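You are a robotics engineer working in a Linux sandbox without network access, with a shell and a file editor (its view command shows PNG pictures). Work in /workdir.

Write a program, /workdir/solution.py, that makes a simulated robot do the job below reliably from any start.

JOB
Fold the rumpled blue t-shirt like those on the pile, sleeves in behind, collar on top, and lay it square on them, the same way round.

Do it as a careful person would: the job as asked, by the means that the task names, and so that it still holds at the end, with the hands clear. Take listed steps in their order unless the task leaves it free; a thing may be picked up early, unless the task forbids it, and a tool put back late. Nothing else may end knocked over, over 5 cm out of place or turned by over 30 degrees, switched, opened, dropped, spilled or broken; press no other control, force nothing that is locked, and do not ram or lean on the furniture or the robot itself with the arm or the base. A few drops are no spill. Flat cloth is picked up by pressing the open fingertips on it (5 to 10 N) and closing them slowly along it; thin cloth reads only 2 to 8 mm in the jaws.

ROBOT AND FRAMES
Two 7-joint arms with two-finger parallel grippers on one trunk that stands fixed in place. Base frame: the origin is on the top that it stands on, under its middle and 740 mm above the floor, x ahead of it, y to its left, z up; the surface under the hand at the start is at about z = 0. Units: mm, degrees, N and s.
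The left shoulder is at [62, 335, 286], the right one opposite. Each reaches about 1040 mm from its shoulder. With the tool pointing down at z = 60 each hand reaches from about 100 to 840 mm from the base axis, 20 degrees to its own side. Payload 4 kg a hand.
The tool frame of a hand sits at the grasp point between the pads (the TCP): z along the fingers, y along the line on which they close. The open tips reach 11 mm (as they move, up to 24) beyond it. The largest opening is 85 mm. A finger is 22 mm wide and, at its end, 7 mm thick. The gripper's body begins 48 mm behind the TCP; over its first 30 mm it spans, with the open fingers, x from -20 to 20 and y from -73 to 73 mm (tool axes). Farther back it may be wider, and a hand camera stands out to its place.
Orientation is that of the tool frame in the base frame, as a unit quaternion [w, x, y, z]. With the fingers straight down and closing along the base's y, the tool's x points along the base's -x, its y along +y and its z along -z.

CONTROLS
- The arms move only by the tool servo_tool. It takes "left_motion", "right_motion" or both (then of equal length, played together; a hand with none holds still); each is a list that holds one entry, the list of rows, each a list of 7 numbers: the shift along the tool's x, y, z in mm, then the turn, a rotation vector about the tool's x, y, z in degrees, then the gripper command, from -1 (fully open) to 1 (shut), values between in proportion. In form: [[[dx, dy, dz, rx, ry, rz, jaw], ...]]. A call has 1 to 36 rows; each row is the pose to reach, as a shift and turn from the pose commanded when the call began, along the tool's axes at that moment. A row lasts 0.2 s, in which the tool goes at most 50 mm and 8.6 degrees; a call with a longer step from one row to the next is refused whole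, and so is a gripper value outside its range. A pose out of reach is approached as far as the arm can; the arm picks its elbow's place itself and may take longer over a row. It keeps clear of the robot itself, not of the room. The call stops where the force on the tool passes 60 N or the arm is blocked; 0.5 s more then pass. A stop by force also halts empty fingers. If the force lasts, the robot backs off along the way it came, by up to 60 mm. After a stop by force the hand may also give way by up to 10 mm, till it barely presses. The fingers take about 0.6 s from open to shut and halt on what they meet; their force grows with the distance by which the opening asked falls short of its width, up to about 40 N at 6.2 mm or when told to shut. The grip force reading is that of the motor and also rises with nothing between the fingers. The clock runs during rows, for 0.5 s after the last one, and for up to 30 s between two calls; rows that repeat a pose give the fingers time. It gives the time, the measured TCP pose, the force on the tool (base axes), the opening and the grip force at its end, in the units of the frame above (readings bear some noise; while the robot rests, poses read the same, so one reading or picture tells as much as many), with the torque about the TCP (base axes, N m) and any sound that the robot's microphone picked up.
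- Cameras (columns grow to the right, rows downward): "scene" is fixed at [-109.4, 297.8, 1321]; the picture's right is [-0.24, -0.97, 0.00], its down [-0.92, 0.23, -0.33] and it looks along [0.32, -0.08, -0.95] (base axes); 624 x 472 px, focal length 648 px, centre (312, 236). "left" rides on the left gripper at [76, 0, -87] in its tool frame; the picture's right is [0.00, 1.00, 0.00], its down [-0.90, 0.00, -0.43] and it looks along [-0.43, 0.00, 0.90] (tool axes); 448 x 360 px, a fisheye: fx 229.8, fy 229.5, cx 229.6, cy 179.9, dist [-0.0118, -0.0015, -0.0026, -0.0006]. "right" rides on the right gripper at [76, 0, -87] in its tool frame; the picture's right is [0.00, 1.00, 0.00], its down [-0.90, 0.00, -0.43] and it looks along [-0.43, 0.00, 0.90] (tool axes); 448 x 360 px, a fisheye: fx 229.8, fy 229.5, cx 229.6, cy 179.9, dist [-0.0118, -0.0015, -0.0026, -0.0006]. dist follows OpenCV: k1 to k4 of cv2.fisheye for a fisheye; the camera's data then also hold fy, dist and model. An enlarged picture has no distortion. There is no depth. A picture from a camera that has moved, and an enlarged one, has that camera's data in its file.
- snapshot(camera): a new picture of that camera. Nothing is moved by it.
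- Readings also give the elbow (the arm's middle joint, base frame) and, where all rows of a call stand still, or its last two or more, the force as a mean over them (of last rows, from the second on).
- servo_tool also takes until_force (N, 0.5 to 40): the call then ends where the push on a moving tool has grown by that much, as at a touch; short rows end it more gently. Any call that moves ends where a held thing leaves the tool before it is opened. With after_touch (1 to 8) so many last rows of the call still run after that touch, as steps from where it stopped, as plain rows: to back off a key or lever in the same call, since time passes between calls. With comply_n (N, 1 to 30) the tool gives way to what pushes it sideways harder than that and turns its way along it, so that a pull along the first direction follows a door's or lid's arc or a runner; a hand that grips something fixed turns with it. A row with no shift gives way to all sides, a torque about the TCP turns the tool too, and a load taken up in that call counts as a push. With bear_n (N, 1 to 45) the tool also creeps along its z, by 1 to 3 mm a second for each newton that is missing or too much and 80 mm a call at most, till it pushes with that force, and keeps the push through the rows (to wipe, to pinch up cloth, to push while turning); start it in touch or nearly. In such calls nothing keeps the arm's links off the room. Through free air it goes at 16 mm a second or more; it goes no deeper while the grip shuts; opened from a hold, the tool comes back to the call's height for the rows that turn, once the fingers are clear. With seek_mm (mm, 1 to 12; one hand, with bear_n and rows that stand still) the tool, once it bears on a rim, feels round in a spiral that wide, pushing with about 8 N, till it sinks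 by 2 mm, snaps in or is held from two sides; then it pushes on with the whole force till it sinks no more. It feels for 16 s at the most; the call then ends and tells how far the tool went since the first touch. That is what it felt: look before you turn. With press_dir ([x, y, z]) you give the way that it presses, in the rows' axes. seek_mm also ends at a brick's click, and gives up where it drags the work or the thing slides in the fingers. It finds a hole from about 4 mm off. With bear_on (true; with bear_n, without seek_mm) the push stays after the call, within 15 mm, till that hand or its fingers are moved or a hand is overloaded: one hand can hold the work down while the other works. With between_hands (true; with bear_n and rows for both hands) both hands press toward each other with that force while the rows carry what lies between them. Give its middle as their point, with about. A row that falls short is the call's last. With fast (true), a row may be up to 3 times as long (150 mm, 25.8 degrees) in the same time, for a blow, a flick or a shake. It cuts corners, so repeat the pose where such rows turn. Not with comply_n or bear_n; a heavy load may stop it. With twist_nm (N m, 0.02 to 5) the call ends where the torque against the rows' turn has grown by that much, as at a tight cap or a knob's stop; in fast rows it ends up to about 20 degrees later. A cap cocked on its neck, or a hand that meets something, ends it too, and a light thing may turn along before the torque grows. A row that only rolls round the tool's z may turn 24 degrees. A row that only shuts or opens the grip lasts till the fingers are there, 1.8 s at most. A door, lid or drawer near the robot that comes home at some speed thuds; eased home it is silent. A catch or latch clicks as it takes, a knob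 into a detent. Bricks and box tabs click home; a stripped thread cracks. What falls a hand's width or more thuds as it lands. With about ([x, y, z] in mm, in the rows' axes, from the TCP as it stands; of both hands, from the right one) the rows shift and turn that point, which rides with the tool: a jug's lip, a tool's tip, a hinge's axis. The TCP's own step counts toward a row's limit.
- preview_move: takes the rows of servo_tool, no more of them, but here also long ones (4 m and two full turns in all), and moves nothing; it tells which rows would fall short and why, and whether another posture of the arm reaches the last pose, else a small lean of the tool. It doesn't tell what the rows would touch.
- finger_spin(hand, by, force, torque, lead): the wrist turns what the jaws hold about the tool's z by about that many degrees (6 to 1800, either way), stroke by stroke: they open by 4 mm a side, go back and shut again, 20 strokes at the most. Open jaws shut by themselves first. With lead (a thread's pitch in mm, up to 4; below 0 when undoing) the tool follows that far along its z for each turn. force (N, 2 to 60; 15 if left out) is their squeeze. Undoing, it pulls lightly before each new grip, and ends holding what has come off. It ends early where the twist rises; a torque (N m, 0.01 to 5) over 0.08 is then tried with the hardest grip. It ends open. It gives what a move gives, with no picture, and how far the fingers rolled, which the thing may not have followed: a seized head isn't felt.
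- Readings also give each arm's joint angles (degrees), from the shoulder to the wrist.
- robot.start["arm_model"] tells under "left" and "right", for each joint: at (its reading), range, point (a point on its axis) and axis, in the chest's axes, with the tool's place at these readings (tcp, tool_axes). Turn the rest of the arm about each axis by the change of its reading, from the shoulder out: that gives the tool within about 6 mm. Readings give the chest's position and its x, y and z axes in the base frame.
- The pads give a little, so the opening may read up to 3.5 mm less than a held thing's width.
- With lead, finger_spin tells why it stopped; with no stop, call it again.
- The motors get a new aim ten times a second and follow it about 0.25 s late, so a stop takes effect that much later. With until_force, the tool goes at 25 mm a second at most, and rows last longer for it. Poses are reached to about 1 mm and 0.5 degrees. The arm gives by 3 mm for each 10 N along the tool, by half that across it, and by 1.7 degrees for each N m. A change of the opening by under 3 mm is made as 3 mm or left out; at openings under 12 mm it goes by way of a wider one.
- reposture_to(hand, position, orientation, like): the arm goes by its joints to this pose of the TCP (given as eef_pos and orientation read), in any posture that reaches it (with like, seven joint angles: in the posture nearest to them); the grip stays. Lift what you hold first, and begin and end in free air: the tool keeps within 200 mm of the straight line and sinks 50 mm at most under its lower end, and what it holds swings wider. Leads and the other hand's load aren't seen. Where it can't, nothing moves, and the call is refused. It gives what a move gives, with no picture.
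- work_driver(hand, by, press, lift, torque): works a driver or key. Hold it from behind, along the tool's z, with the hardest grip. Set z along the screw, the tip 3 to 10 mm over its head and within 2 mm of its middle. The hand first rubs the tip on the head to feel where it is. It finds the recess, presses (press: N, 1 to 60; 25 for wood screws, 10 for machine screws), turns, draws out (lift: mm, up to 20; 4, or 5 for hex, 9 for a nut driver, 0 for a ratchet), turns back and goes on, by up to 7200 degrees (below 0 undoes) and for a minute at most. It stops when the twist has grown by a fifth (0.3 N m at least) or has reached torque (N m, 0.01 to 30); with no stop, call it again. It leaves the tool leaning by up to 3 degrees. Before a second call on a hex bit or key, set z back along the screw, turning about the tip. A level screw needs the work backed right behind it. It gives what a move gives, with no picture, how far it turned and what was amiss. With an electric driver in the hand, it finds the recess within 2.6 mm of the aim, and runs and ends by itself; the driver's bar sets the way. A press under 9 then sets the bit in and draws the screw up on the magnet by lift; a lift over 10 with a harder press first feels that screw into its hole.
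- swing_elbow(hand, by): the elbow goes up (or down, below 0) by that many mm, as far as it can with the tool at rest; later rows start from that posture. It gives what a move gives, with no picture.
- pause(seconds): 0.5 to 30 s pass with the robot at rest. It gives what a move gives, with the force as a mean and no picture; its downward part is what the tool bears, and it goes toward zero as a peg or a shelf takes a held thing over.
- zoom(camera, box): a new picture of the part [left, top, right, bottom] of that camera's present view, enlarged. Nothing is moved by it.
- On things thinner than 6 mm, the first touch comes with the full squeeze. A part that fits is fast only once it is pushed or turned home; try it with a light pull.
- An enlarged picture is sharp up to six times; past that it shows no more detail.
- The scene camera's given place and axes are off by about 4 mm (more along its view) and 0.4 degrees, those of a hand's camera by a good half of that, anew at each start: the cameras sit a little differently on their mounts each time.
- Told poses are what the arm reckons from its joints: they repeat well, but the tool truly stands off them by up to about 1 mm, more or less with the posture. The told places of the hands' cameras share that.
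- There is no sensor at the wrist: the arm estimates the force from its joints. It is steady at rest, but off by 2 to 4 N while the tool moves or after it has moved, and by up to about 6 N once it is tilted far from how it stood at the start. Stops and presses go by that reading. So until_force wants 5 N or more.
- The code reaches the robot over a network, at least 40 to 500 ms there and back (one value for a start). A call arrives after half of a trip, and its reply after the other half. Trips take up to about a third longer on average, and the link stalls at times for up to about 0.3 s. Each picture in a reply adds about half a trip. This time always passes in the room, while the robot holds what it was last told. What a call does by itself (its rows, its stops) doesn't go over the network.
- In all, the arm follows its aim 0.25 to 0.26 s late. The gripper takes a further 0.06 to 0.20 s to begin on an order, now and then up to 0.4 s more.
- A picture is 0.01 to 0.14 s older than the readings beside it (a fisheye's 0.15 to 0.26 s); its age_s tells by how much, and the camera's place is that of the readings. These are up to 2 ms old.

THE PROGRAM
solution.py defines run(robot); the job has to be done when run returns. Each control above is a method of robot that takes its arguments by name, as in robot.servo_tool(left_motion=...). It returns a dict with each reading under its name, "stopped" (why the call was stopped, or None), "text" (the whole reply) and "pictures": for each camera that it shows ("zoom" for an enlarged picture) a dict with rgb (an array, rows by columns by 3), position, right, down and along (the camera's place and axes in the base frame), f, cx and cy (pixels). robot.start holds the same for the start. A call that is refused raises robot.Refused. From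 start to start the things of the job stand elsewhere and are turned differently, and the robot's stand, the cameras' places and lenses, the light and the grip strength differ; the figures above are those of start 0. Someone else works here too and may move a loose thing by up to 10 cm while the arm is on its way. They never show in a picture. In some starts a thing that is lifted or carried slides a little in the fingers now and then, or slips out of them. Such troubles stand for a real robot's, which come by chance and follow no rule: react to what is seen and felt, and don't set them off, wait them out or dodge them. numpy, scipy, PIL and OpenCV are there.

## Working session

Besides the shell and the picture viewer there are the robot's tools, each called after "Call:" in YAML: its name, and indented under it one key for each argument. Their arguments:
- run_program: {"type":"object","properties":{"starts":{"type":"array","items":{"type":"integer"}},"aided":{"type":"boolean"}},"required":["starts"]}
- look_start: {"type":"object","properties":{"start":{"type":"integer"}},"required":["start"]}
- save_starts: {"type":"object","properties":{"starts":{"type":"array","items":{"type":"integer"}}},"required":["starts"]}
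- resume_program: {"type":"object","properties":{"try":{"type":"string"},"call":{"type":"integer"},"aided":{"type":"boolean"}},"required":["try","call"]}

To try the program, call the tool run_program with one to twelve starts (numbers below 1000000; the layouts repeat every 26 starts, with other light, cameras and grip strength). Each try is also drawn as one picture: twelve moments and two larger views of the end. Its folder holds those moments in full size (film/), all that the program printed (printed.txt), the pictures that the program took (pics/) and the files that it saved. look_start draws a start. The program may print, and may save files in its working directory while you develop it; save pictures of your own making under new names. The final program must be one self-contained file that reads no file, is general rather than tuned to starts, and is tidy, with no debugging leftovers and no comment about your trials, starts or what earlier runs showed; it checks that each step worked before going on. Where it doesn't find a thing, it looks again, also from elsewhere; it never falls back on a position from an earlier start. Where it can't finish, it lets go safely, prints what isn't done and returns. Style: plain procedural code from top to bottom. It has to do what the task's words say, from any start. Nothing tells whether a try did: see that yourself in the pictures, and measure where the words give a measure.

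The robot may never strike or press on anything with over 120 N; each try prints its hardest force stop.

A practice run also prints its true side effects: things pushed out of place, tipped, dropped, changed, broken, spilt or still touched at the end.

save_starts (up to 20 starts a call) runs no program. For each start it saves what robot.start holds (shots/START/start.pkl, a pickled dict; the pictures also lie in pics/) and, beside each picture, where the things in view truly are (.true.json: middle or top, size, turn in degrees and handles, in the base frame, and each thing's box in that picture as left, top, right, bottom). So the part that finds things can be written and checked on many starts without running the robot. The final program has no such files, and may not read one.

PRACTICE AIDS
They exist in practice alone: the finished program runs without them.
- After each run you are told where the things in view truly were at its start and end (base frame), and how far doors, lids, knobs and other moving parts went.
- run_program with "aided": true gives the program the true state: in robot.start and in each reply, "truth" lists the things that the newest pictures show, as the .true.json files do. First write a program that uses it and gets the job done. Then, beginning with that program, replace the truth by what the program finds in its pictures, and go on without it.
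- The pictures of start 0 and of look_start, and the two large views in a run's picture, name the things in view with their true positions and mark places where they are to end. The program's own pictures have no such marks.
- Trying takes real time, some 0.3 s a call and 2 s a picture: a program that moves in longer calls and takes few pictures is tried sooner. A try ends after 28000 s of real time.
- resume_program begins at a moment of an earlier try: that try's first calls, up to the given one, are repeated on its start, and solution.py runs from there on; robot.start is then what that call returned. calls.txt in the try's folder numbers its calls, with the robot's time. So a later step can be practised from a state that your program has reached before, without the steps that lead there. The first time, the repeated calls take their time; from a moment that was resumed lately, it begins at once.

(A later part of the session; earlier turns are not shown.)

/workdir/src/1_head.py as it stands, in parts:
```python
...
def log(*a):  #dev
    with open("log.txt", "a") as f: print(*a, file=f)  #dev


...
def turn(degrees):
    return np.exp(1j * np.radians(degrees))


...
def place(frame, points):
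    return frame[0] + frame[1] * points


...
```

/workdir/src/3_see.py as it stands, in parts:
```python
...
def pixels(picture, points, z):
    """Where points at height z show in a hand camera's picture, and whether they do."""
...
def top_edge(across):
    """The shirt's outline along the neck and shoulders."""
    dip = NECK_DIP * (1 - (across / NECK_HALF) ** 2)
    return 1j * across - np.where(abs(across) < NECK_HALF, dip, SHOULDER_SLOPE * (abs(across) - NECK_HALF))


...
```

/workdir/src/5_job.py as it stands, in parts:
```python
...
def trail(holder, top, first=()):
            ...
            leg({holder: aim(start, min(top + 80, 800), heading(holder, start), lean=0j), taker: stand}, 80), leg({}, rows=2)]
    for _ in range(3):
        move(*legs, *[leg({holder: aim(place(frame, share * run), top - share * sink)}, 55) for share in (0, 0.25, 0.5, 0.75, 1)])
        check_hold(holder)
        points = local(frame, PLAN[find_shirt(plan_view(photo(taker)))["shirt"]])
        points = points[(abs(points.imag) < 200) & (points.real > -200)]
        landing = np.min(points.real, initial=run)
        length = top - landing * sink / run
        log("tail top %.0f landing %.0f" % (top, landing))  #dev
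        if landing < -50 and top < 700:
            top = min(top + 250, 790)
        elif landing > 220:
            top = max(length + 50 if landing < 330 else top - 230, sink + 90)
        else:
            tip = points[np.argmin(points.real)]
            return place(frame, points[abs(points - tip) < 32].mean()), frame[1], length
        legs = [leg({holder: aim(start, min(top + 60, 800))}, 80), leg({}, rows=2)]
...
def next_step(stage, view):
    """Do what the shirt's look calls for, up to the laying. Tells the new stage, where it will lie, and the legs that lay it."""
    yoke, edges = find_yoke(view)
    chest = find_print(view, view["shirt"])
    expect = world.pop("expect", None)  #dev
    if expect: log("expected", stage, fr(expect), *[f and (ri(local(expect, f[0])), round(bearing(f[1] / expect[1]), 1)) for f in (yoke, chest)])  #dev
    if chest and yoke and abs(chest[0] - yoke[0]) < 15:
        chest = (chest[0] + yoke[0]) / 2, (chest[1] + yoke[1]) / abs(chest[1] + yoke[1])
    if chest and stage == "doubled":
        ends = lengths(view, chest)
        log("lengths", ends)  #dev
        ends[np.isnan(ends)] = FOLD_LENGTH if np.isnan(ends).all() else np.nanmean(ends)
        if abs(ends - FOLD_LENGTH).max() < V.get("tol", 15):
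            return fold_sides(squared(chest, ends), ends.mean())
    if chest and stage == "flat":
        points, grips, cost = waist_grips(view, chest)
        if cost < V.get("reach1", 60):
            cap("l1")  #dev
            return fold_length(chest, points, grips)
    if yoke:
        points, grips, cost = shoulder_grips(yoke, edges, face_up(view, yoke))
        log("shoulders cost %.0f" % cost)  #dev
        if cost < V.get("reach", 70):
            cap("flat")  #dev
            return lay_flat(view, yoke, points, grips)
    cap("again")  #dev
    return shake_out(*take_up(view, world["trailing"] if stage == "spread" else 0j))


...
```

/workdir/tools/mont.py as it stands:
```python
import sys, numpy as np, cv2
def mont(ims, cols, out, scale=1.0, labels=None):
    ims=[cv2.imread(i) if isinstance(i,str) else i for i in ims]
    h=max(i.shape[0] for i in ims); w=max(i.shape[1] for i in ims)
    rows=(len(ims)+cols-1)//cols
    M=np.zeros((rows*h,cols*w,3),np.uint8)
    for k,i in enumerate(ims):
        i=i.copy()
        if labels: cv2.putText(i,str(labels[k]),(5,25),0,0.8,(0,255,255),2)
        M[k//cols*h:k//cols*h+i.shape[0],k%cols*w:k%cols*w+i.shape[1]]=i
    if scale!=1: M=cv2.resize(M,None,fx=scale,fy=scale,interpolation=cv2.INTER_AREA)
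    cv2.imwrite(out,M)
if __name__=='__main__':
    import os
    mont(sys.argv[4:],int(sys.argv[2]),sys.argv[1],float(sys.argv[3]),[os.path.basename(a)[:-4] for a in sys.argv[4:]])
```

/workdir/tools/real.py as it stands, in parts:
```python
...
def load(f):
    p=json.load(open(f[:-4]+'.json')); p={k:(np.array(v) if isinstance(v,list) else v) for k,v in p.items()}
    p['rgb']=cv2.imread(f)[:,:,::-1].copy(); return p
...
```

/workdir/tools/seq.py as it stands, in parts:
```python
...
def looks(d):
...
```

```bash
cd /workdir; cat tools/layouts.json | tr -d ' \n' | cut -c1-3000; echo; cat > /tmp/dl.py <<'E'
import sys; sys.path[:0]=['/workdir/tools']
import numpy as np, cv2
from mock import LAY
from mont import mont
ims=[];lab=[]
for i in [1,7,16,25,2,17,0,3,9,14,21,24,5,15,23,6]:
    L=LAY[str(i)]; im=np.full((440,440,3),255,np.uint8)
    px=lambda p:np.c_[220-(np.asarray(p).imag)/4,260-np.asarray(p).real/4].astype(np.int32)
    t=complex(*L['c'])+np.exp(1j*np.radians(L['a']))*np.array([600+375j,-600+375j,-600-375j,600-375j]); cv2.fillPoly(im,[px(t)],(200,220,220))
    pc,py=L['pile']; d=np.exp(1j*np.radians(py+90)); p=complex(*pc)+d*np.array([150+143j,186+73j,160,186-73j,150-143j,-186-143j,-186+143j]); cv2.fillPoly(im,[px(p)],(160,100,60))
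    cv2.circle(im,tuple(px([complex(*L['heap'])])[0]),28,(200,150,120),-1)
    for b,c in((60+330j,(0,0,255)),(60-330j,(0,150,0))):
        cv2.circle(im,tuple(px([b])[0]),12,c,-1); cv2.circle(im,tuple(px([b])[0]),730//4,c,1); cv2.circle(im,tuple(px([b])[0]),260//4,c,1)
    cv2.circle(im,tuple(px([-25+0j])[0]),12,(0,0,0),-1)
    ims.append(im); lab.append('')
    cv2.putText(im,str(i),(5,25),0,0.8,(0,0,0),2)
mont(ims,4,'/workdir/view/a.png',1)
E
python3 /tmp/dl.py; OMP_NUM_THREADS=1 timeout 250 python3 tools/cloth.py; python3 -c "import mujoco; print(mujoco.__version__)"
```

```text
{"0":{"c":[130.10764773832474,-22.627416997969533],"a":45,"heap":[232.0,141.0],"pile":null},"1":{"c":[295.57063453597686,-151.32085117392114],"a":-45,"heap":[164.0,-104.0],"pile":[[498.0,-450.0],-28.0]},"2":{"c":[292.0,-182.00000000000003],"a":90,"heap":[332.0,-387.0],"pile":[[383.0,169.0],104.0]},"3":{"c":[65.05382386916237,-28.284271247461902],"a":45,"heap":[169.0,120.0],"pile":null},"4":{"c":[292.0,-174.00000000000003],"a":90,"heap":[402.0,-306.0],"pile":[[377.0,154.0],95.0]},"5":{"c":[198.0,-216.0],"a":90,"heap":[205.0,-102.0],"pile":null},"6":{"c":[227.68838354206832,-154.14927829866733],"a":-45,"heap":[136.0,-112.0],"pile":[[441.0,-369.0],-33.0]},"7":{"c":[298.3990616607231,-154.14927829866735],"a":-45,"heap":[191.0,-79.0],"pile":[[493.0,-412.0],-56.0]},"8":{"c":[299.8132752230961,-158.39191898578662],"a":-45,"heap":[213.0,-97.0],"pile":[[462.0,-513.0],-43.0]},"9":{"c":[56.568542494923804,-16.97056274847715],"a":45,"heap":[172.0,158.0],"pile":null},"10":{"c":[289.99999999999994,-560.0],"a":90,"heap":[349.0,-368.0],"pile":[[379.0,175.0],98.0]},"11":{"c":[265.87214972614186,-107.4802307403552],"a":-45,"heap":[146.0,-102.0],"pile":[[471.0,-412.0],-55.0]},"12":{"c":[299.8132752230962,-152.73506473629425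],"a":-45,"heap":[211.0,-77.0],"pile":[[506.0,-375.0],-50.0]},"13":{"c":[263.0437226013957,-115.96551211459378],"a":-45,"heap":[140.0,-100.0],"pile":[[506.0,-367.0],-51.0]},"14":{"c":[56.5685424949238,-22.627416997969522],"a":45,"heap":[203.0,139.0],"pile":null},"15":{"c":[250.0,-224.00000000000003],"a":90,"heap":[163.0,-62.0],"pile":[[244.0,-606.0],-86.0]},"16":{"c":[298.3990616607231,-154.14927829866735],"a":-45,"heap":[122.0,-142.0],"pile":[[502.0,-415.0],-45.0]},"17":{"c":[288.0,-184.00000000000003],"a":90,"heap":[392.0,-363.0],"pile":[[370.0,181.0],101.0]},"18":{"c":[296.98484809834997,-152.73506473629425],"a":-45,"heap":[192.0,-131.0],"pile":[[467.0,-438.0],-28.0]},"19":{"c":[295.57063453597686,-151.32085117392114],"a":-45,"heap":[183.0,-101.0],"pile":[[499.0,-373.0],-56.0]},"20":{"c":[223.445742854949,-164.048773235279],"a":-45,"heap":[132.0,-112.0],"pile":[[467.0,-420.0],-31.0]},"21":{"c":[48.083261120685236,-56.5685424949238],"a":-45,"heap":[257.0,-150.0],"pile":null},"22":{"c":[298.3990616607231,-151.32085117392114],"a":-45,"heap":[157.0,-18.0],"pile":[[467.0,-388.0],-23.0]},"23":{"c":[200.0,-222.0],"a":90,"heap":[174.0,-49.0],"pile":null},"24":{"c":[50.91168824543143,-59.39696961966999],"a":-45,"heap":[271.0,-133.0],"pile":null},"25":{"c":[302.64170234784234,-144.24978336205567],"a":-45,"heap":[170.0,-145.0],"pile":[[476.0,-463.0],-36.0]}}

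321 574
none 249 0.2 50 [697. 659.  16.]
none 499 0.4 50 [695. 660.  18.]
none 749 0.6 50 [695. 659.  19.]
none 999 0.8 50 [695. 660.  17.]
none 1249 1.0 50 [696. 661.  21.]
auto 249 0.3 50 [697. 659.  16.]
auto 499 0.5 50 [695. 660.  18.]
auto 749 0.8 50 [695. 659.  19.]
auto 999 1.1 50 [695. 660.  17.]
auto 1249 1.4 50 [696. 661.  21.]
3.10.0
```

View /workdir/view/a.png

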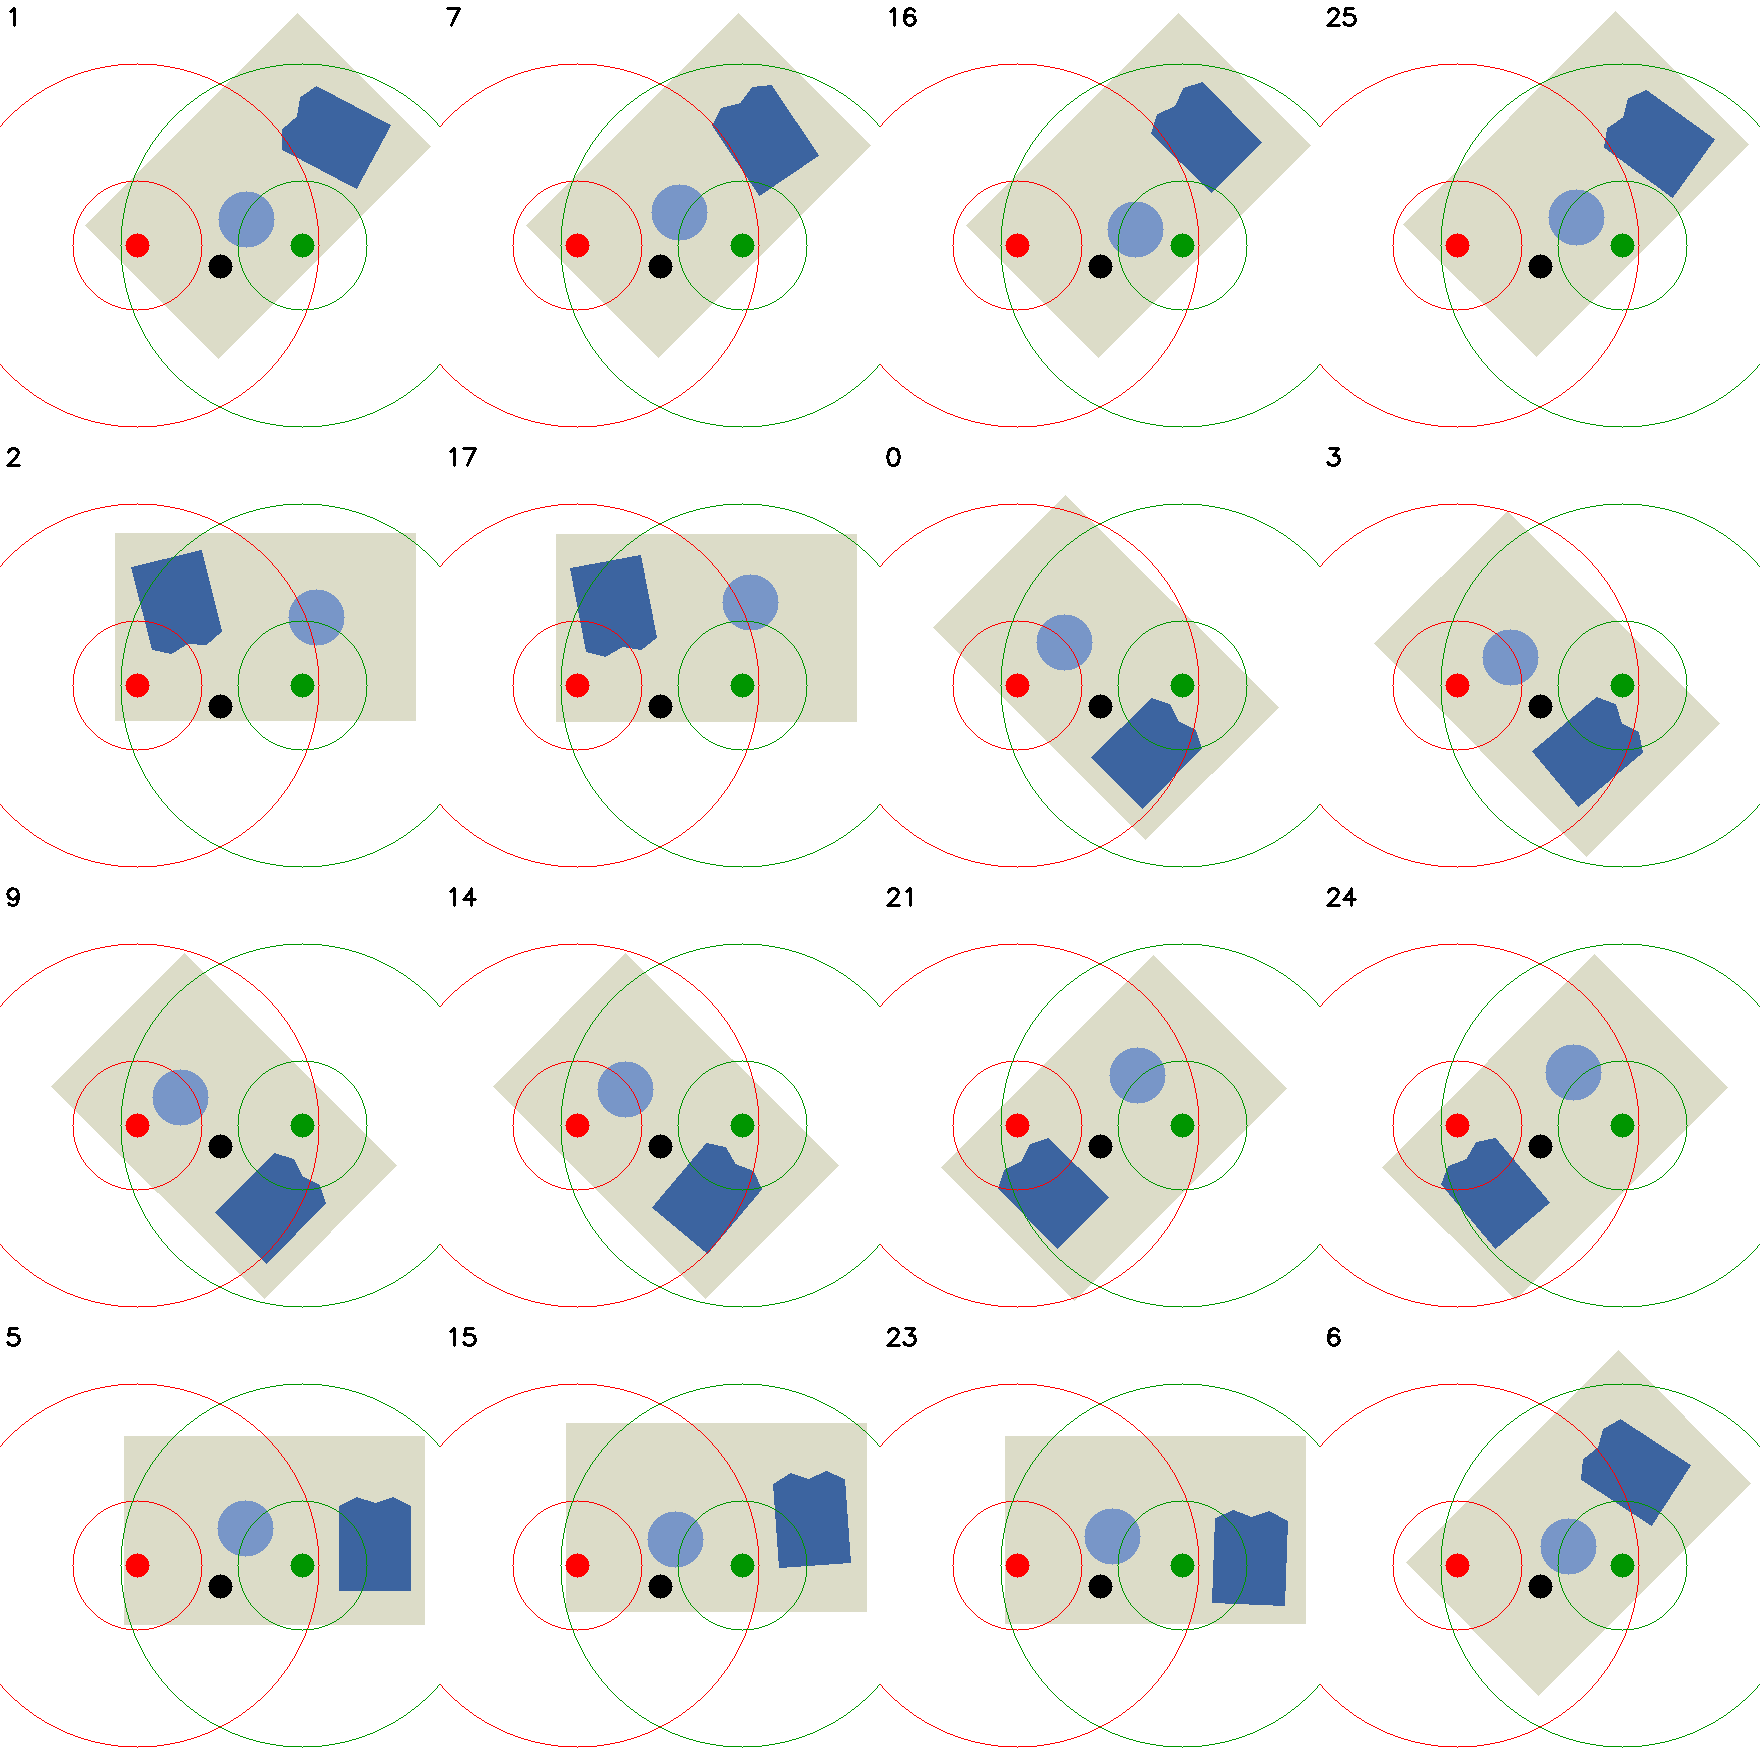

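```bash
cd /workdir; cat tools/real.py; cat > tools/fin.py <<'E'
# fin.py RUN starts... : the doubled shirt in its own frame and the packet in the pile's frame, 1 px = 1 mm
import sys; sys.path[:0]=['/workdir/tools']
from seq import *
def framed(p,frame,z,half=300,top=110,bot=490):
    P=S.place(frame,(top-np.arange(top+bot))[:,None]+1j*(half-np.arange(2*half)))
    c,r,seen=S.pixels(p,P,z); im=cv2.remap(np.ascontiguousarray(p['rgb'][...,::-1]),c,r,cv2.INTER_CUBIC)
    im=np.clip(im*1.35,0,255).astype(np.uint8); im[~seen]//=2
    q=lambda a:(int(half-a.imag),int(top-a.real))
    o=np.r_[S.top_edge(np.linspace(-143,143,41)),-364+143j,-364-143j]
    for a in np.r_[o,np.arange(-364,-30,12)+143j,np.arange(-364,-30,12)-143j,-364+1j*np.arange(-143,143,12)]: cv2.circle(im,q(a),1,(0,255,255),-1)
    return im
def frames(d,key):
    return [(complex(int(m[1]),int(m[2])),S.turn(float(m[3]))) for m in re.finditer(key+r' \[(-?\d+),(-?\d+)\]@(-?[\d.]+)',open(d+'/log.txt').read())]
if __name__=='__main__':
    ims=[];lab=[]
    for i in sys.argv[2:]:
        d=f'/workdir/runs/{sys.argv[1]}_start{i}'; Ls=looks(d); F={'length':frames(d,'length fold'),'side':frames(d,'side fold')}; pl=frames(d,'\npile')[-1]
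        for w in('length','side','final'):
            f=[x for x in Ls if x[1]==w]
            if not f: ims.append(np.zeros((600,600,3),np.uint8)); lab.append(''); continue
            ims.append(framed(load(f[-1][0]),F[w][-1] if w in F else (pl[0]+182*pl[1],pl[1]),60 if w=='final' else 6)); lab.append(f'{i} {w}')
    mont(ims,3 if len(ims)<=9 else 6,'/workdir/view/a.png',1 if len(ims)<=9 else 0.55,lab)
E
python3 tools/fin.py 009 17 4 7
```

```text
# run the program's perception on saved pictures
import sys,json,glob,os,numpy as np,cv2
sys.path[:0]=['/workdir/tools','/workdir']
import solution as S
from mont import mont
LAY=json.load(open('/workdir/tools/layouts.json')); LAY['10']['c']=[290,-180]
OUT=[]
S.log=lambda *a: OUT.append(' '.join(map(str,a)))
def load(f):
    p=json.load(open(f[:-4]+'.json')); p={k:(np.array(v) if isinstance(v,list) else v) for k,v in p.items()}
    p['rgb']=cv2.imread(f)[:,:,::-1].copy(); return p
def setup(i):
    L=LAY[str(i%26)]; S.world.clear(); S.rig['base']={'left':60+330j,'right':60-330j}
    S.world['table']=((complex(*L['c']),S.turn(L['a'])),600,350); S.world['on_table']=S.inside(S.world['table'],S.PLAN)>0
    if L['pile']:
        d=S.turn(L['pile'][1]+90); S.world['pile']=(complex(*L['pile'][0])+186*d,d)
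def planrgb(p,z=5):
    c,r,seen=S.pixels(p,S.PLAN,z); im=cv2.remap(p['rgb'],c,r,cv2.INTER_LINEAR)[:,:,::-1].copy(); im[~seen]//=3; return im
def px(pts):
    q=(np.asarray(pts)-S.CORNER)/S.CELL; return np.int32(np.stack([q.imag,q.real],-1)*16)
def line(im,pts,col,closed=False): cv2.polylines(im,[px(pts)],closed,col,1,cv2.LINE_AA,4)
def crop(im,c,h=170):
    q=(c-S.CORNER)/S.CELL; return cv2.getRectSubPix(im,(2*h,2*h),(q.imag,q.real))[::-1,::-1].copy()
def outline(im,m,col):
    cs,_=cv2.findContours(m.astype(np.uint8),cv2.RETR_LIST,cv2.CHAIN_APPROX_NONE); cv2.drawContours(im,cs,-1,col,1)
if __name__=='__main__':
    ims=[];lab=[]
    for f in sys.argv[1:]:
        i=int(f.split('start')[1].split('/')[0]); setup(i); p=load(f); v=S.find_shirt(S.plan_view(p)); im=planrgb(p); OUT.clear()
        outline(im,v['shirt'],(0,255,0)); outline(im,v['print'],(0,0,255))
        ok=S.find_yoke(v)[0]; fr,ed=S.V['last']
        for e in ed: line(im,e,(0,255,255))
        print(i,OUT,ok is not None,fr and S.face_up(v,fr),fr and S.lengths(v,fr))
        ims.append(crop(im,S.PLAN[v['shirt']].mean())); lab.append(i)
    mont([cv2.resize(i,None,fx=1,fy=1,interpolation=cv2.INTER_CUBIC) for i in ims],4,'/workdir/view/a.png',1.0,lab)
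```

View /workdir/view/a.png

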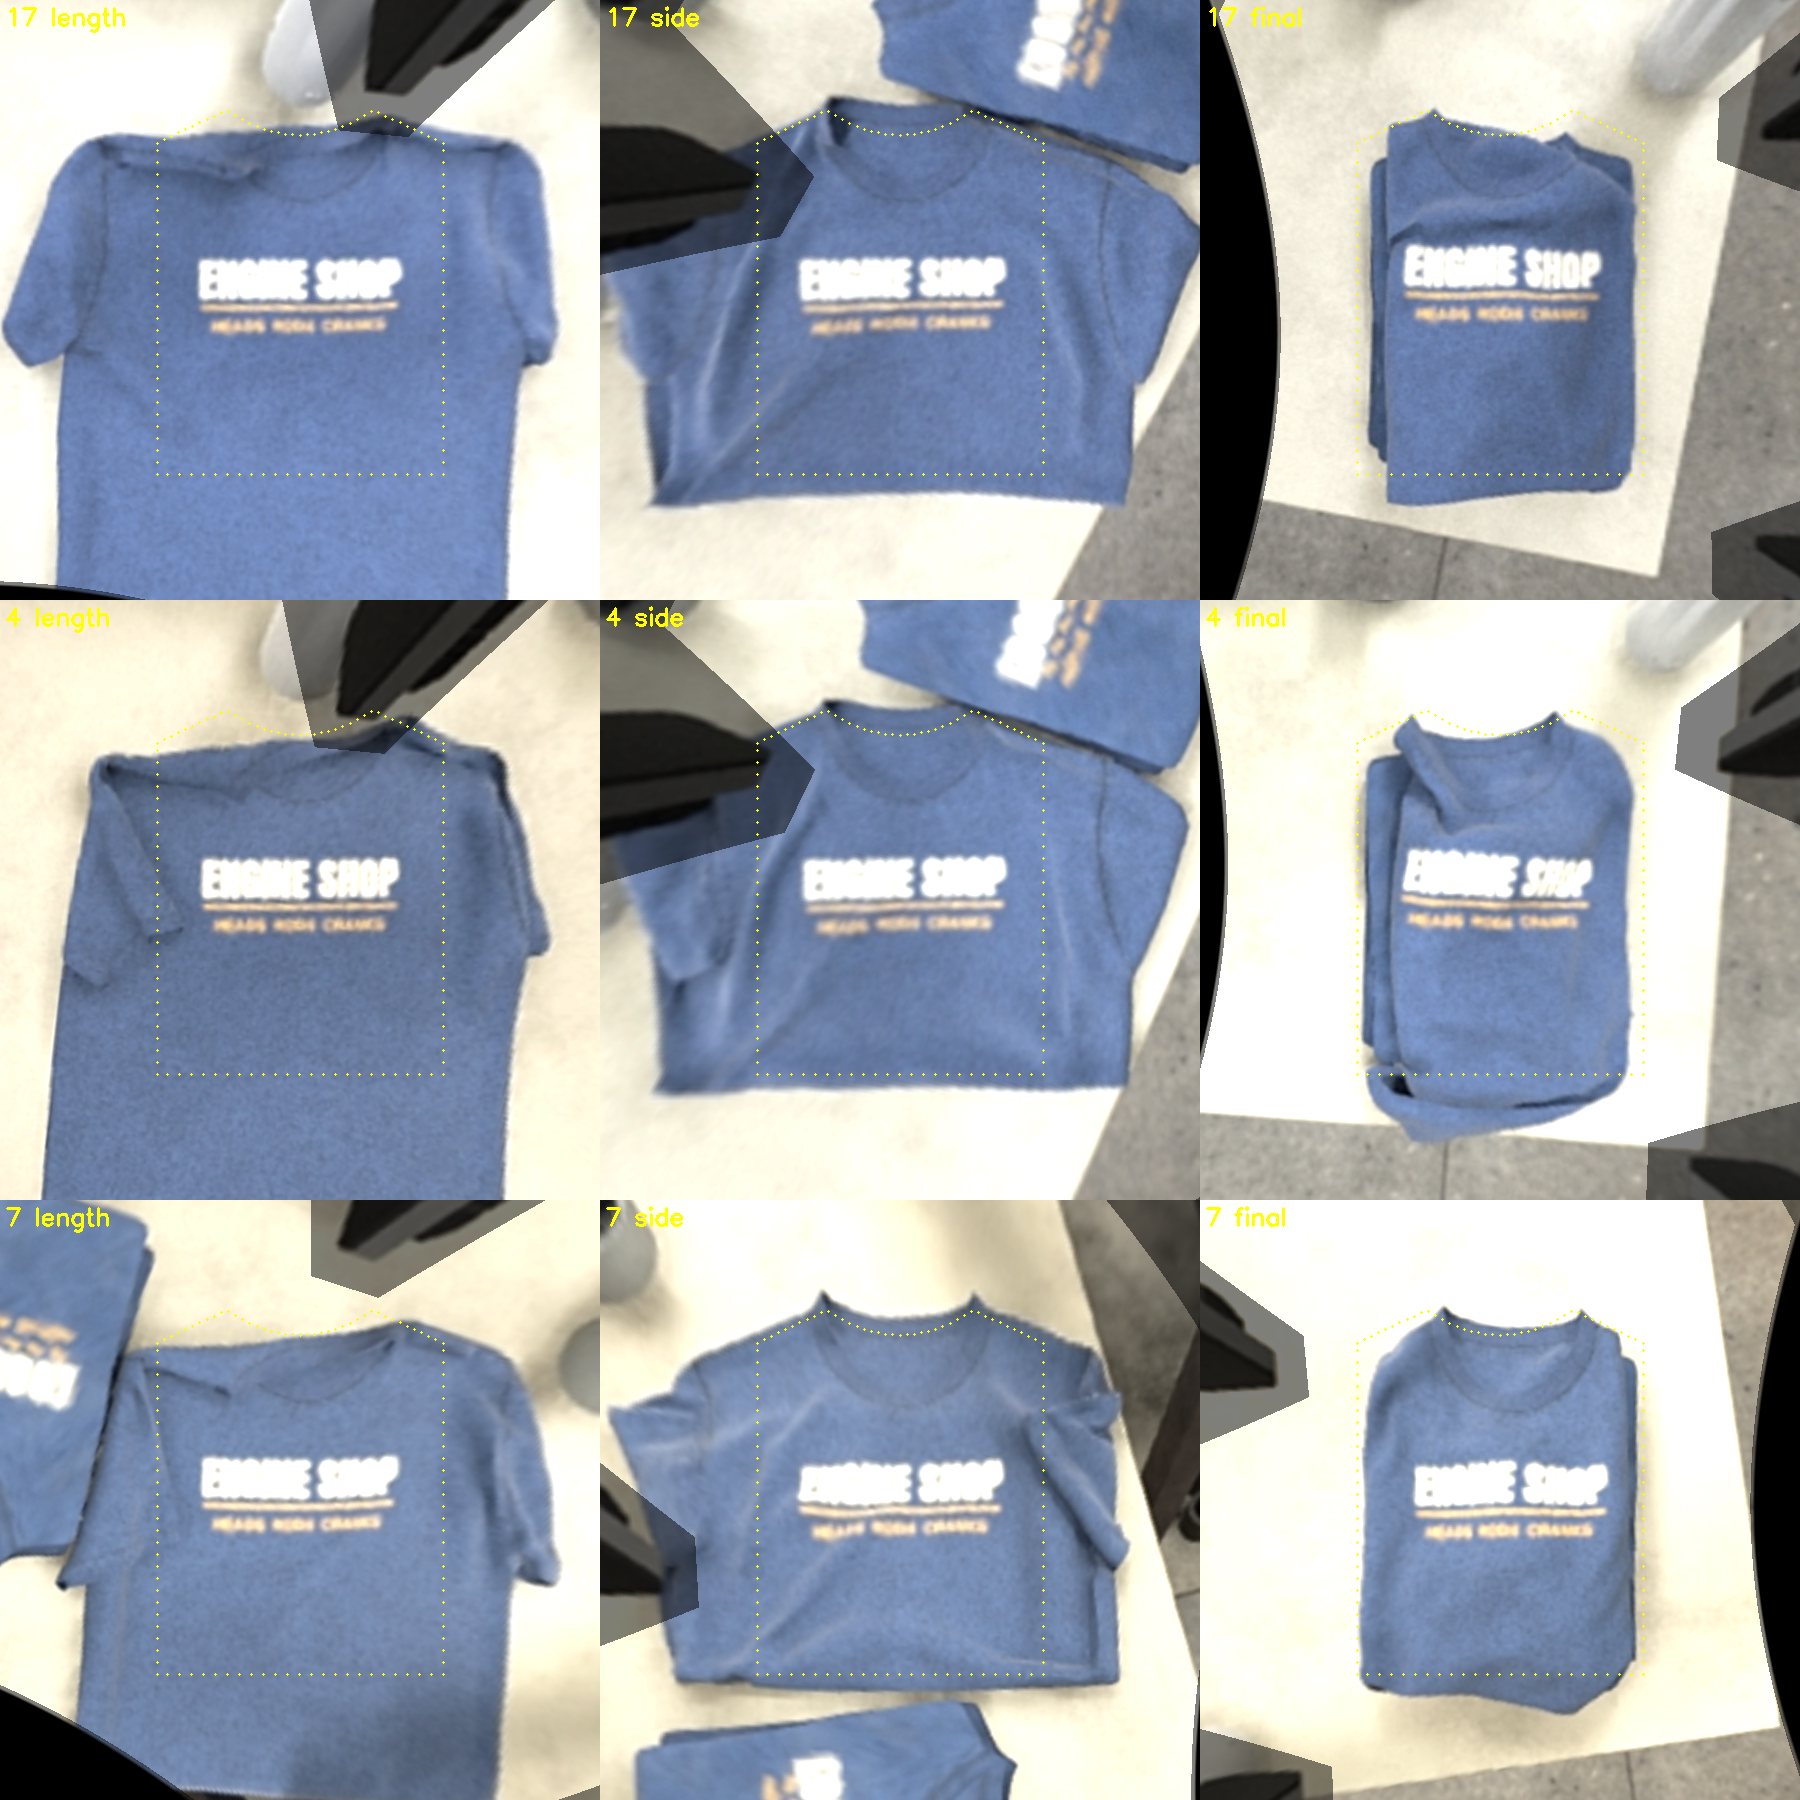

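```bash
cd /workdir; for s in 1 2 4 7 8 11 12 13 16 17 25; do echo "== $s"; grep -E '^(heap|corner|tail|tip|taut|lay flat|waist|lengths|TROUBLE|shoulders|final|spread)' runs/009_start$s/log.txt | sed -E 's/^lay flat [^ ]+ (up|down) [^ ]+ ([^ ]+) .*/FLAT \1 \2/; s/^tail top/t/; s/^tip [^ ]+//; s/^(heap|corner) (l|r)[a-z]+ .*/\n\1 \2/; s/^spread (l|r)[a-z]+ [^@]+(@[-0-9]+).*/sp \1\2/; s/shoulders cost/sc/' | tr '\n' '|' | cut -c1-900; echo; done; python3 - <<'E'
import pickle
s=pickle.load(open('/workdir/shots/0/start.pkl','rb')); print(s['arm_model']['left']['range']); print(s.keys())
E
cat tools/kin.py
```

```text
== 1
|heap r|t 520 landing 200| hang 376|t 790 landing 112| hang 709|sp l@-144|taut 735|sc 0|FLAT down [[-41,-124],[-41,124]]||corner l|t 790 landing 6| hang 786|sp l@-147|taut 805|sc 0|FLAT down [[-60,-166],[-60,166]]|waist [206,194] cost 60|sc 0|FLAT up [[-60,-167],[-60,167]]|waist [205,203] cost 36|lengths [360.  nan 364.]|final ('[2,-2]', np.float64(2.1))|

== 2
|heap r|t 520 landing 75| hang 466|t 790 landing 27| hang 770|sp l@-160|taut 805|sc 7|FLAT down [[-69,-187],[-69,187]]|waist [245,199] cost 0|lengths [385. 378. 377.]|TROUBLE the left arm fell short|

== 4
|heap r|t 520 landing 64| hang 474|t 790 landing 29| hang 769|sp l@-159|taut 820|sc 0|FLAT down [[-60,-166],[-60,166]]|waist [244,206] cost 0|lengths [380. 374. 372.]|final ('[3,-12]', np.float64(-4.5))|

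== 7
|heap r|t 520 landing 201| hang 375|t 790 landing 107| hang 713|sp l@-145|taut 737|sc 0|FLAT down [[-55,-155],[-55,155]]|waist [191,162] cost 201||corner l|t 790 landing 60| hang 747|sp l@-146|taut 769|sc 0|FLAT down [[-60,-167],[-60,167]]|waist [215,201] cost 12|lengths [ nan  nan 374.]|final ('[-5,-11]', np.float64(-0.6))|

== 8
|heap r|t 520 landing 121| hang 433|t 790 landing 32| hang 767|sp l@-147|taut 801|sc 0|FLAT down [[-69,-186],[-69,186]]||corner l|t 790 landing 39| hang 762|sp l@-147|taut 715|sc 0|FLAT down [[-69,-186],[-69,186]]|waist [217,202] cost 3|lengths [379.  nan 393.]|final ('[12,3]', np.float64(-0.5))|

== 11
|heap r|t 520 landing 233|t 402 landing 138| hang 302|t 790 landing 81| hang 731|sp l@-146|taut 750|sc 0|FLAT down [[-50,-144],[-50,144]]|waist [187,163] cost 210||corner l|t 790 landing 50| hang 754|sp l@-147|taut 709|

== 12
|heap r|t 520 landing 200| hang 376|t 790 landing 50| hang 754|sp l@-21|taut 761||corner l|t 790 landing 5| hang 786|sp l@-149|taut 752||corner l|TROUBLE the left hand has lost the shirt||corner l|t 790 landing 39| hang 762|sp l@-21|taut 746|

== 13
|heap r|t 520 landing 169| hang 398|t 790 landing 65| hang 743|sp l@-146|taut 746|sc 0|FLAT down [[-41,-123],[-41,123]]||corner l|t 790 landing 122| hang 702|sp l@-144|taut 672|

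== 16
|heap r|t 520 landing 100| hang 448|t 790 landing 7| hang 785|sp l@-147|taut 803|sc 0|FLAT down [[-69,-186],[-69,186]]|waist [224,202] cost 0|lengths [ nan  nan 385.]|final ('[1,-4]', np.float64(0.9))|

== 17
|heap r|t 520 landing 59| hang 478|t 790 landing 5| hang 786|sp l@-167|taut 838|sc 0|FLAT down [[-69,-186],[-69,186]]|waist [241,208] cost 0|lengths [387. 381. 384.]|final ('[11,-8]', np.float64(-2.2))|

== 25
|heap r|t 520 landing 84| hang 460|t 790 landing 45| hang 758|sp l@-146|taut 809|sc 0|FLAT down [[-69,-186],[-69,186]]|waist [220,212] cost 0|sc 0|FLAT up [[-69,-187],[-69,187]]|waist [212,203] cost 15|sc 0|FLAT up [[-69,-186],[-69,186]]|waist [223,206] cost 0|sc 0|FLAT up [[-65,-177],[-65,177]]|waist [217,205] cost 0|sc 0|

[[-175.0, 175.0], [-126.0, 126.0], [-175.0, 175.0], [2.0, 145.0], [-175.0, 175.0], [-117.0, 117.0], [-175.0, 175.0]]
dict_keys(['stopped', 'text', 't', 'left_eef_pos', 'left_orientation', 'left_contact_force', 'left_moment', 'left_opening', 'left_grasp_force', 'left_joint angles', 'left_elbow', 'right_eef_pos', 'right_orientation', 'right_contact_force', 'right_moment', 'right_opening', 'right_grasp_force', 'right_joint angles', 'right_elbow', 'chest position', 'chest axes', 'pictures', 'arm_model'])
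import numpy as np, pickle
from scipy.spatial.transform import Rotation as Rot
def rod(a,t):
    K=np.array([[0,-a[2],a[1]],[a[2],0,-a[0]],[-a[1],a[0],0]])
    return np.eye(3)+np.sin(t)*K+(1-np.cos(t))*K@K
class Arm:
    def __init__(s,start,h):
        m=start['arm_model'][h]; c=np.array(start['chest position'])
        s.at=np.array(m['at']); s.rng=np.array(m['range']); s.pt=np.array(m['point'])+c
        s.ax=np.array(m['axis']); s.ax/=np.linalg.norm(s.ax,axis=1)[:,None]
        s.tcp=np.array(m['tcp'])+c; s.R=Rot.from_matrix(np.array(m['tool_axes']).T).as_matrix()
    def fk(s,q):
        R=np.eye(3);t=np.zeros(3);P=[];A=[]
        for i in range(7):
            P.append(R@s.pt[i]+t);A.append(R@s.ax[i])
            r=rod(s.ax[i],np.radians(q[i]-s.at[i])); t=t+R@(s.pt[i]-r@s.pt[i]); R=R@r
        return R@s.tcp+t,R@s.R,np.array(P),np.array(A)
    def ik(s,p,R,q,it=60,margin=3):
        q=np.array(q,float)
        for k in range(it):
            p0,R0,P,A=s.fk(q)
            e=np.r_[(p-p0)/300,Rot.from_matrix(R@R0.T).as_rotvec()]
            if np.linalg.norm(e)<1e-3: break
            J=np.vstack([np.cross(A,p0-P).T/300,A.T])
            w=np.ones(7)
            for _ in range(2):
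                Jw=J*w; dq=w*(Jw.T@np.linalg.solve(Jw@Jw.T+1e-3*np.eye(6),e))
                w=np.where(((q<=s.rng[:,0]+margin+.1)&(dq<0))|((q>=s.rng[:,1]-margin-.1)&(dq>0)),0,w)
            dq=np.degrees(dq); dq*=min(1,20/np.abs(dq).max())
            q=np.clip(q+dq,s.rng[:,0]+margin,s.rng[:,1]-margin)
        return q,np.linalg.norm(e)
def Rz(a): return Rot.from_euler('z',a,degrees=True).as_matrix()
def tool(yaw=0,tilt=0,roll=0):
    return Rz(yaw)@Rot.from_euler('y',-tilt,degrees=True).as_matrix()@np.diag([1.,-1,-1])@Rz(roll)
```

```bash
cd /workdir; grep -E '^  [0-9]+ t' runs/009_start7/log.txt | cut -c1-190 | tail -32; grep -B6 -A3 TROUBLE runs/009_start2/log.txt | cut -c1-330; sed -n 120,200p tools/mock.py
```

```text
  30 t 82.4 real 1267  l[354,502,426] f[-1,-1,1] o84.7 J[-6,3,27,82,-1,96,2] r[522,-331,422] f[2,0,-1] o85.1 J[-12,23,-21,58,8,100,23]
  33 t 86.8 real 1286  l[129,53,27] f[0,0,2] o50.2 J[69,32,-9,136,22,14,-93] r[444,-8,24] f[3,-1,0] o50.5 J[31,47,-15,94,17,40,-61]
  34 t 94.0 real 1407  l[130,49,28] f[-1,-2,7] o3.4 J[69,32,-9,135,22,14,-93] r[446,-5,27] f[0,1,8] o3.4 J[32,47,-14,94,17,41,-61]
  35 t 98.6 real 1481  l[414,263,706] f[-2,0,0] o3.0 J[31,-4,16,43,3,103,23] r[648,47,697] f[0,2,0] o3.4 J[28,25,-12,29,8,66,-71]
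  37 t 108.0 real 1600  l[425,346,374] f[-1,1,2] o73.3 J[21,7,27,87,-3,87,-8] r[449,-323,375] f[2,0,0] o73.7 J[-15,12,-20,82,4,88,9]
  38 t 109.2 real 1603  l[355,499,424] f[-2,-1,0] o85.1 J[5,3,38,82,-2,95,3] r[480,-330,424] f[1,1,1] o85.1 J[-15,16,-22,67,6,98,25]
  41 t 112.4 real 1608  l[354,500,424] f[-1,-1,0] o85.1 J[5,3,38,82,-2,95,3] r[355,-500,424] f[2,4,1] o85.1 J[-34,4,-4,81,0,96,0]
  42 t 116.1 real 1624  l[98,-21,26] f[-1,-1,2] o50.2 J[79,36,-6,124,9,21,-85] r[356,-500,424] f[3,2,0] o85.1 J[-34,4,-4,81,0,95,0]
  43 t 118.9 real 1662  l[97,-22,28] f[-1,0,8] o3.4 J[80,35,-6,124,9,21,-85] r[356,-500,424] f[3,2,0] o85.1 J[-34,4,-4,81,0,95,0]
  44 t 125.7 real 1779  l[304,290,502] f[0,0,1] o3.0 J[36,-13,18,81,5,104,48] r[357,-382,425] f[0,1,1] o85.1 J[-24,-1,-13,86,0,95,1]
  46 t 129.3 real 1818  l[304,290,502] f[-1,0,1] o3.0 J[36,-13,17,81,6,104,48] r[312,-64,28] f[2,2,2] o50.5 J[28,39,-25,121,35,27,5]
  47 t 137.5 real 1929  l[304,290,502] f[-1,0,1] o3.0 J[36,-13,17,81,6,104,48] r[313,-63,26] f[2,-1,5] o4.2 J[29,39,-24,121,35,27,5]
  48 t 144.3 real 2050  l[360,182,581] f[0,-1,1] o3.0 J[39,-4,11,62,2,104,1] r[705,-350,576] f[2,3,-1] o4.2 J[-7,30,-19,27,14,88,-1]
  49 t 148.4 real 2114 stopped in row 17 (right hand): the force on the tool changed by as much as was asked; the commanded pose now lies on the row's line, as far along as the tool got l[31
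  51 t 157.6 real 2236  l[355,502,427] f[0,-1,2] o84.7 J[11,3,45,82,-2,95,4] r[522,-332,422] f[1,0,1] o85.1 J[-17,24,-30,59,12,100,21]
  52 t 159.2 real 2239  l[354,503,427] f[0,-1,1] o84.7 J[11,3,45,82,-2,95,4] r[522,-332,423] f[2,-1,0] o85.1 J[-17,24,-30,58,12,100,21]
  55 t 163.4 real 2256  l[163,-9,29] f[-1,0,1] o50.2 J[74,35,2,124,-5,21,-59] r[480,-61,24] f[1,1,2] o50.5 J[21,48,-18,95,21,41,-59]
  56 t 171.4 real 2398  l[163,-11,26] f[-1,-1,7] o4.2 J[75,35,2,124,-5,20,-59] r[481,-61,27] f[0,-1,8] o3.0 J[21,47,-18,95,21,41,-59]
  57 t 175.9 real 2456  l[405,270,707] f[0,-1,0] o3.4 J[60,-8,33,44,15,104,23] r[656,47,698] f[1,3,1] o3.0 J[26,26,-18,30,13,65,-76]
  59 t 185.1 real 2531  l[402,416,396] f[-1,1,1] o78.3 J[38,7,59,86,-5,91,1] r[463,-326,396] f[0,1,-1] o77.9 J[-21,14,-29,76,7,92,13]
  60 t 186.3 real 2533  l[355,498,424] f[0,0,0] o85.1 J[29,4,64,83,-3,95,5] r[480,-329,424] f[0,0,1] o85.1 J[-20,17,-30,67,8,98,22]
  63 t 191.5 real 2557  l[312,143,25] f[-1,0,1] o50.5 J[48,34,16,132,-28,18,32] r[575,-83,27] f[1,1,3] o50.5 J[5,60,-42,77,43,58,85]
  64 t 195.1 real 2618  l[312,143,27] f[-2,0,6] o3.4 J[48,33,16,132,-27,18,32] r[575,-82,28] f[2,1,6] o5.7 J[5,60,-42,77,43,59,85]
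  65 t 200.7 real 2691  l[409,234,470] f[0,1,1] o3.4 J[44,8,36,70,-5,104,141] r[108,62,471] f[1,0,0] o5.3 J[111,12,40,65,-8,104,-46]
  67 t 211.5 real 2776  l[507,407,363] f[-1,0,1] o71.4 J[25,26,59,74,-22,93,52] r[494,-333,362] f[1,1,0] o71.1 J[27,18,40,77,-12,88,41]
  68 t 213.9 real 2780  l[355,501,421] f[0,1,0] o84.7 J[39,8,81,83,-8,96,12] r[560,-330,424] f[2,2,1] o85.1 J[18,30,40,50,-20,106,43]
  71 t 216.1 real 2786  l[355,501,421] f[0,1,0] o84.7 J[39,8,81,83,-8,96,12] r[513,-410,424] f[2,1,1] o85.1 J[17,24,49,60,-19,102,15]
  73 t 220.5 real 2802  l[219,-78,25] f[0,1,5] o50.5 J[89,44,30,109,-35,37,24] r[332,-285,28] f[2,1,4] o50.9 J[17,31,11,138,-28,12,138]
  74 t 223.9 real 2864  l[220,-79,29] f[0,1,7] o4.6 J[88,43,30,109,-35,37,24] r[333,-284,29] f[1,2,6] o4.9 J[17,31,11,138,-27,12,138]
  75 t 228.3 real 2937  l[518,-317,583] f[-2,0,2] o4.2 J[63,37,29,28,-26,61,96] r[334,-469,592] f[0,1,-1] o4.6 J[21,-12,31,65,12,105,52]
  77 t 238.7 real 3027  l[517,359,362] f[-1,1,1] o69.5 J[23,23,43,73,-15,90,41] r[408,-460,359] f[1,1,1] o69.5 J[29,12,61,89,-10,85,10]
  78 t 241.1 real 3030  l[353,499,424] f[0,-1,0] o85.1 J[24,4,59,83,-3,95,5] r[455,-474,421] f[2,-1,1] o85.1 J[21,21,65,70,-19,100,-11]
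   OFF right [-3,1,-4] 0.3 []
  54 snap scene
leans [30,0]
  55 t 171.3 real 2349  l[303,233,124] f[1,0,0] o7.2 J[-33,16,-28,145,-48,25,35] r[521,303,101] f[-3,-2,1] o3.6 J[48,72,-31,26,32,72,-47]
   OFF left [-98,19,-274] 26.2 ['left hand out of reach, approached as far as the arm can: row 17 (row 17: joint 4 at its end (1 is at the shoulder); short by 40.0 mm and 3.0 degrees)']
   OFF right [82,761,-296] 41.5 ['left hand out of reach, approached as far as the arm can: row 17 (row 17: joint 4 at its end (1 is at the shoulder); short by 40.0 mm and 3.0 degrees)']
TROUBLE the left arm fell short
  56 t 174.1 real 2391  l[301,233,124] f[-2,0,0] o7.2 J[-34,16,-29,145,-49,25,37] r[520,300,223] f[-1,0,-1] o50.0 J[48,62,-31,27,30,75,-46]
  57 t 176.7 real 2411  l[302,233,222] f[-1,1,0] o50.4 J[-35,-4,-23,134,-35,53,19] r[520,300,223] f[-1,1,1] o50.0 J[48,62,-31,27,30,75,-46]
  58 t 180.5 real 2415  l[352,501,423] f[-1,0,1] o85.3 J[-42,4,-12,81,0,95,0] r[286,-202,421] f[-1,0,0] o85.3 J[-27,-10,-43,91,-7,96,73]
            q=(hit(z)-s.pc)/s.pd-186; a=abs(q.imag); im[(q.real>-372)&(a<143)&(q.real<-np.where(a<73,25*(1-(a/73)**2),.473*(a-73)))]=(75,100,155) if z>30 else (50,65,110)
        im[(abs(q.real+185)<20)&(a<100)]=(225,220,215); im[(abs(q.real+228)<10)&(a<100)]=(150,125,105)
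        x=s.X(); uv=project(p,x); L=s.layer[s.T].mean(1)
        for t in s.T[np.argsort(L)]:
            if abs(uv[t]).max()>1500 or np.ptp(uv[t],axis=0).max()>200: continue
            nrm=np.cross(x[t[1]]-x[t[0]],x[t[2]]-x[t[0]]); up=nrm@(p['position']-x[t[0]])>0; m=s.P[t].mean(0); sh=0.7+0.3*abs(nrm[2])/np.linalg.norm(nrm)
            col=np.array((70,90,140) if up else (60,85,130))*sh
            cv2.fillConvexPoly(im,np.int32(uv[t]*16),col.tolist(),8,4)
            if up and abs(m[0])<130 and 120<m[1]<250:
                A=cv2.getAffineTransform(np.float32(s.P[t]),np.float32(uv[t]))
                for y0,y1,c in((148,188,(225,220,215)),(193,199,(190,150,100)),(208,222,(150,125,105))):
                    ar,pl=cv2.intersectConvexConvex(np.float32(s.P[t]),np.float32([[-99,y0],[99,y0],[99,y1],[-99,y1]]))
                    if ar>0: cv2.fillConvexPoly(im,np.int32((pl[:,0]@A[:,:2].T+A[:,2])*16),c,8,4)
        return im
    def snapshot(s,camera):
        if camera=='scene':
            p=dict(position=np.array([200,-100,3000.]),right=np.array([0,-1.,0]),down=np.array([-1.,0,0]),along=np.array([0,0,-1.]),f=600,cx=150,cy=140); im=p['rgb']=s.render(p,(280,300)); im=im[:,:,::-1].copy()
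            for h in H: cv2.polylines(im,[np.int32(project(p,np.array([[60,330 if h=='left' else -330,0],s.tip(h)])))],False,(0,0,255) if s.pins[h] else (0,200,0))
            s.film.append(im)
        else:
            x,R=s.pose[camera]; p=dict(s.start['pictures'][camera],position=x+R.apply([76,0,-87]),right=R.apply([0,1,0]),down=R.apply([-.9027,0,-.4302]),along=R.apply([-.4302,0,.9027])); p['rgb']=s.render(p,(360,448))
        s.reply(0.3); return {'pictures':{camera:p}}
def one(i):
    import importlib,solution; importlib.reload(solution); d=f'/tmp/mock/{i}'; os.makedirs(d,exist_ok=True); os.chdir(d); open('log.txt','w'); t=time.time()
    r=Robot(i); solution.run(r); r.snapshot('scene')
    from mont import mont
    mont(r.film,8,'film.png'); x=r.X(); q=(x[:,0]+1j*x[:,1]-r.pc)/r.pd; W={}
    for w in r.warn:
        for k,v in w.items(): W[k]=min(W.get(k,1e9),v)
    L=open('log.txt').read()
    return f"{i} t={r.r['t']} real={time.time()-t:.0f} along {q.real.min()+186:.0f} {q.real.max()-186:.0f} across {q.imag.min()+143:.0f} {q.imag.max()-143:.0f} spread {L.count('spread')} flat {L.count('lay flat')} L1 {L.count('length fold')} L2 {L.count('side fold')} trouble {L.count('TROUBLE')} {W}"
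if __name__=='__main__':
    from multiprocessing import Pool
    with Pool(2) as p:
        for r in p.imap(one,[int(a) for a in sys.argv[1:]]): print(r,flush=True)
```

```bash
cd /workdir; python3 - <<'E'
import sys; sys.path[:0]=['tools']
from mont import mont
import json
fs=[f'shots/{i}/pics/000_scene.png' for i in (0,3,9,14,21,24,5,23,6)]
for f in fs: print(f,json.load(open(f[:-4]+'.json'))['position'],[ (t['name'][:6],t['centre'],t.get('yaw')) for c in('scene','left','right') for t in json.load(open(f.replace('scene',c)[:-4]+'.true.json'))['things'] if 'fold' in t['name']][:2])
mont(fs,3,'view/a.png',0.9,[f.split('/')[1] for f in fs])
E
```

```text
shots/0/pics/000_scene.png [-109.4, 297.8, 1321.0] []
shots/3/pics/000_scene.png [481.3, 145.2, 1080.3] []
shots/9/pics/000_scene.png [578.9, 172.7, 1012.5] []
shots/14/pics/000_scene.png [81.6, 288.3, 1077.7] []
shots/21/pics/000_scene.png [314.4, -208.3, 1033.7] []
shots/24/pics/000_scene.png [178.7, 7.2, 1078.2] []
shots/5/pics/000_scene.png [-115.0, -352.4, 985.6] []
shots/23/pics/000_scene.png [75.1, -61.4, 1031.3] []
shots/6/pics/000_scene.png [61.6, -212.8, 1116.8] [('folded', [441.0, -369.0, 29.0], -33.0), ('folded', [441.0, -350.0, 9.0], -35.0)]
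```

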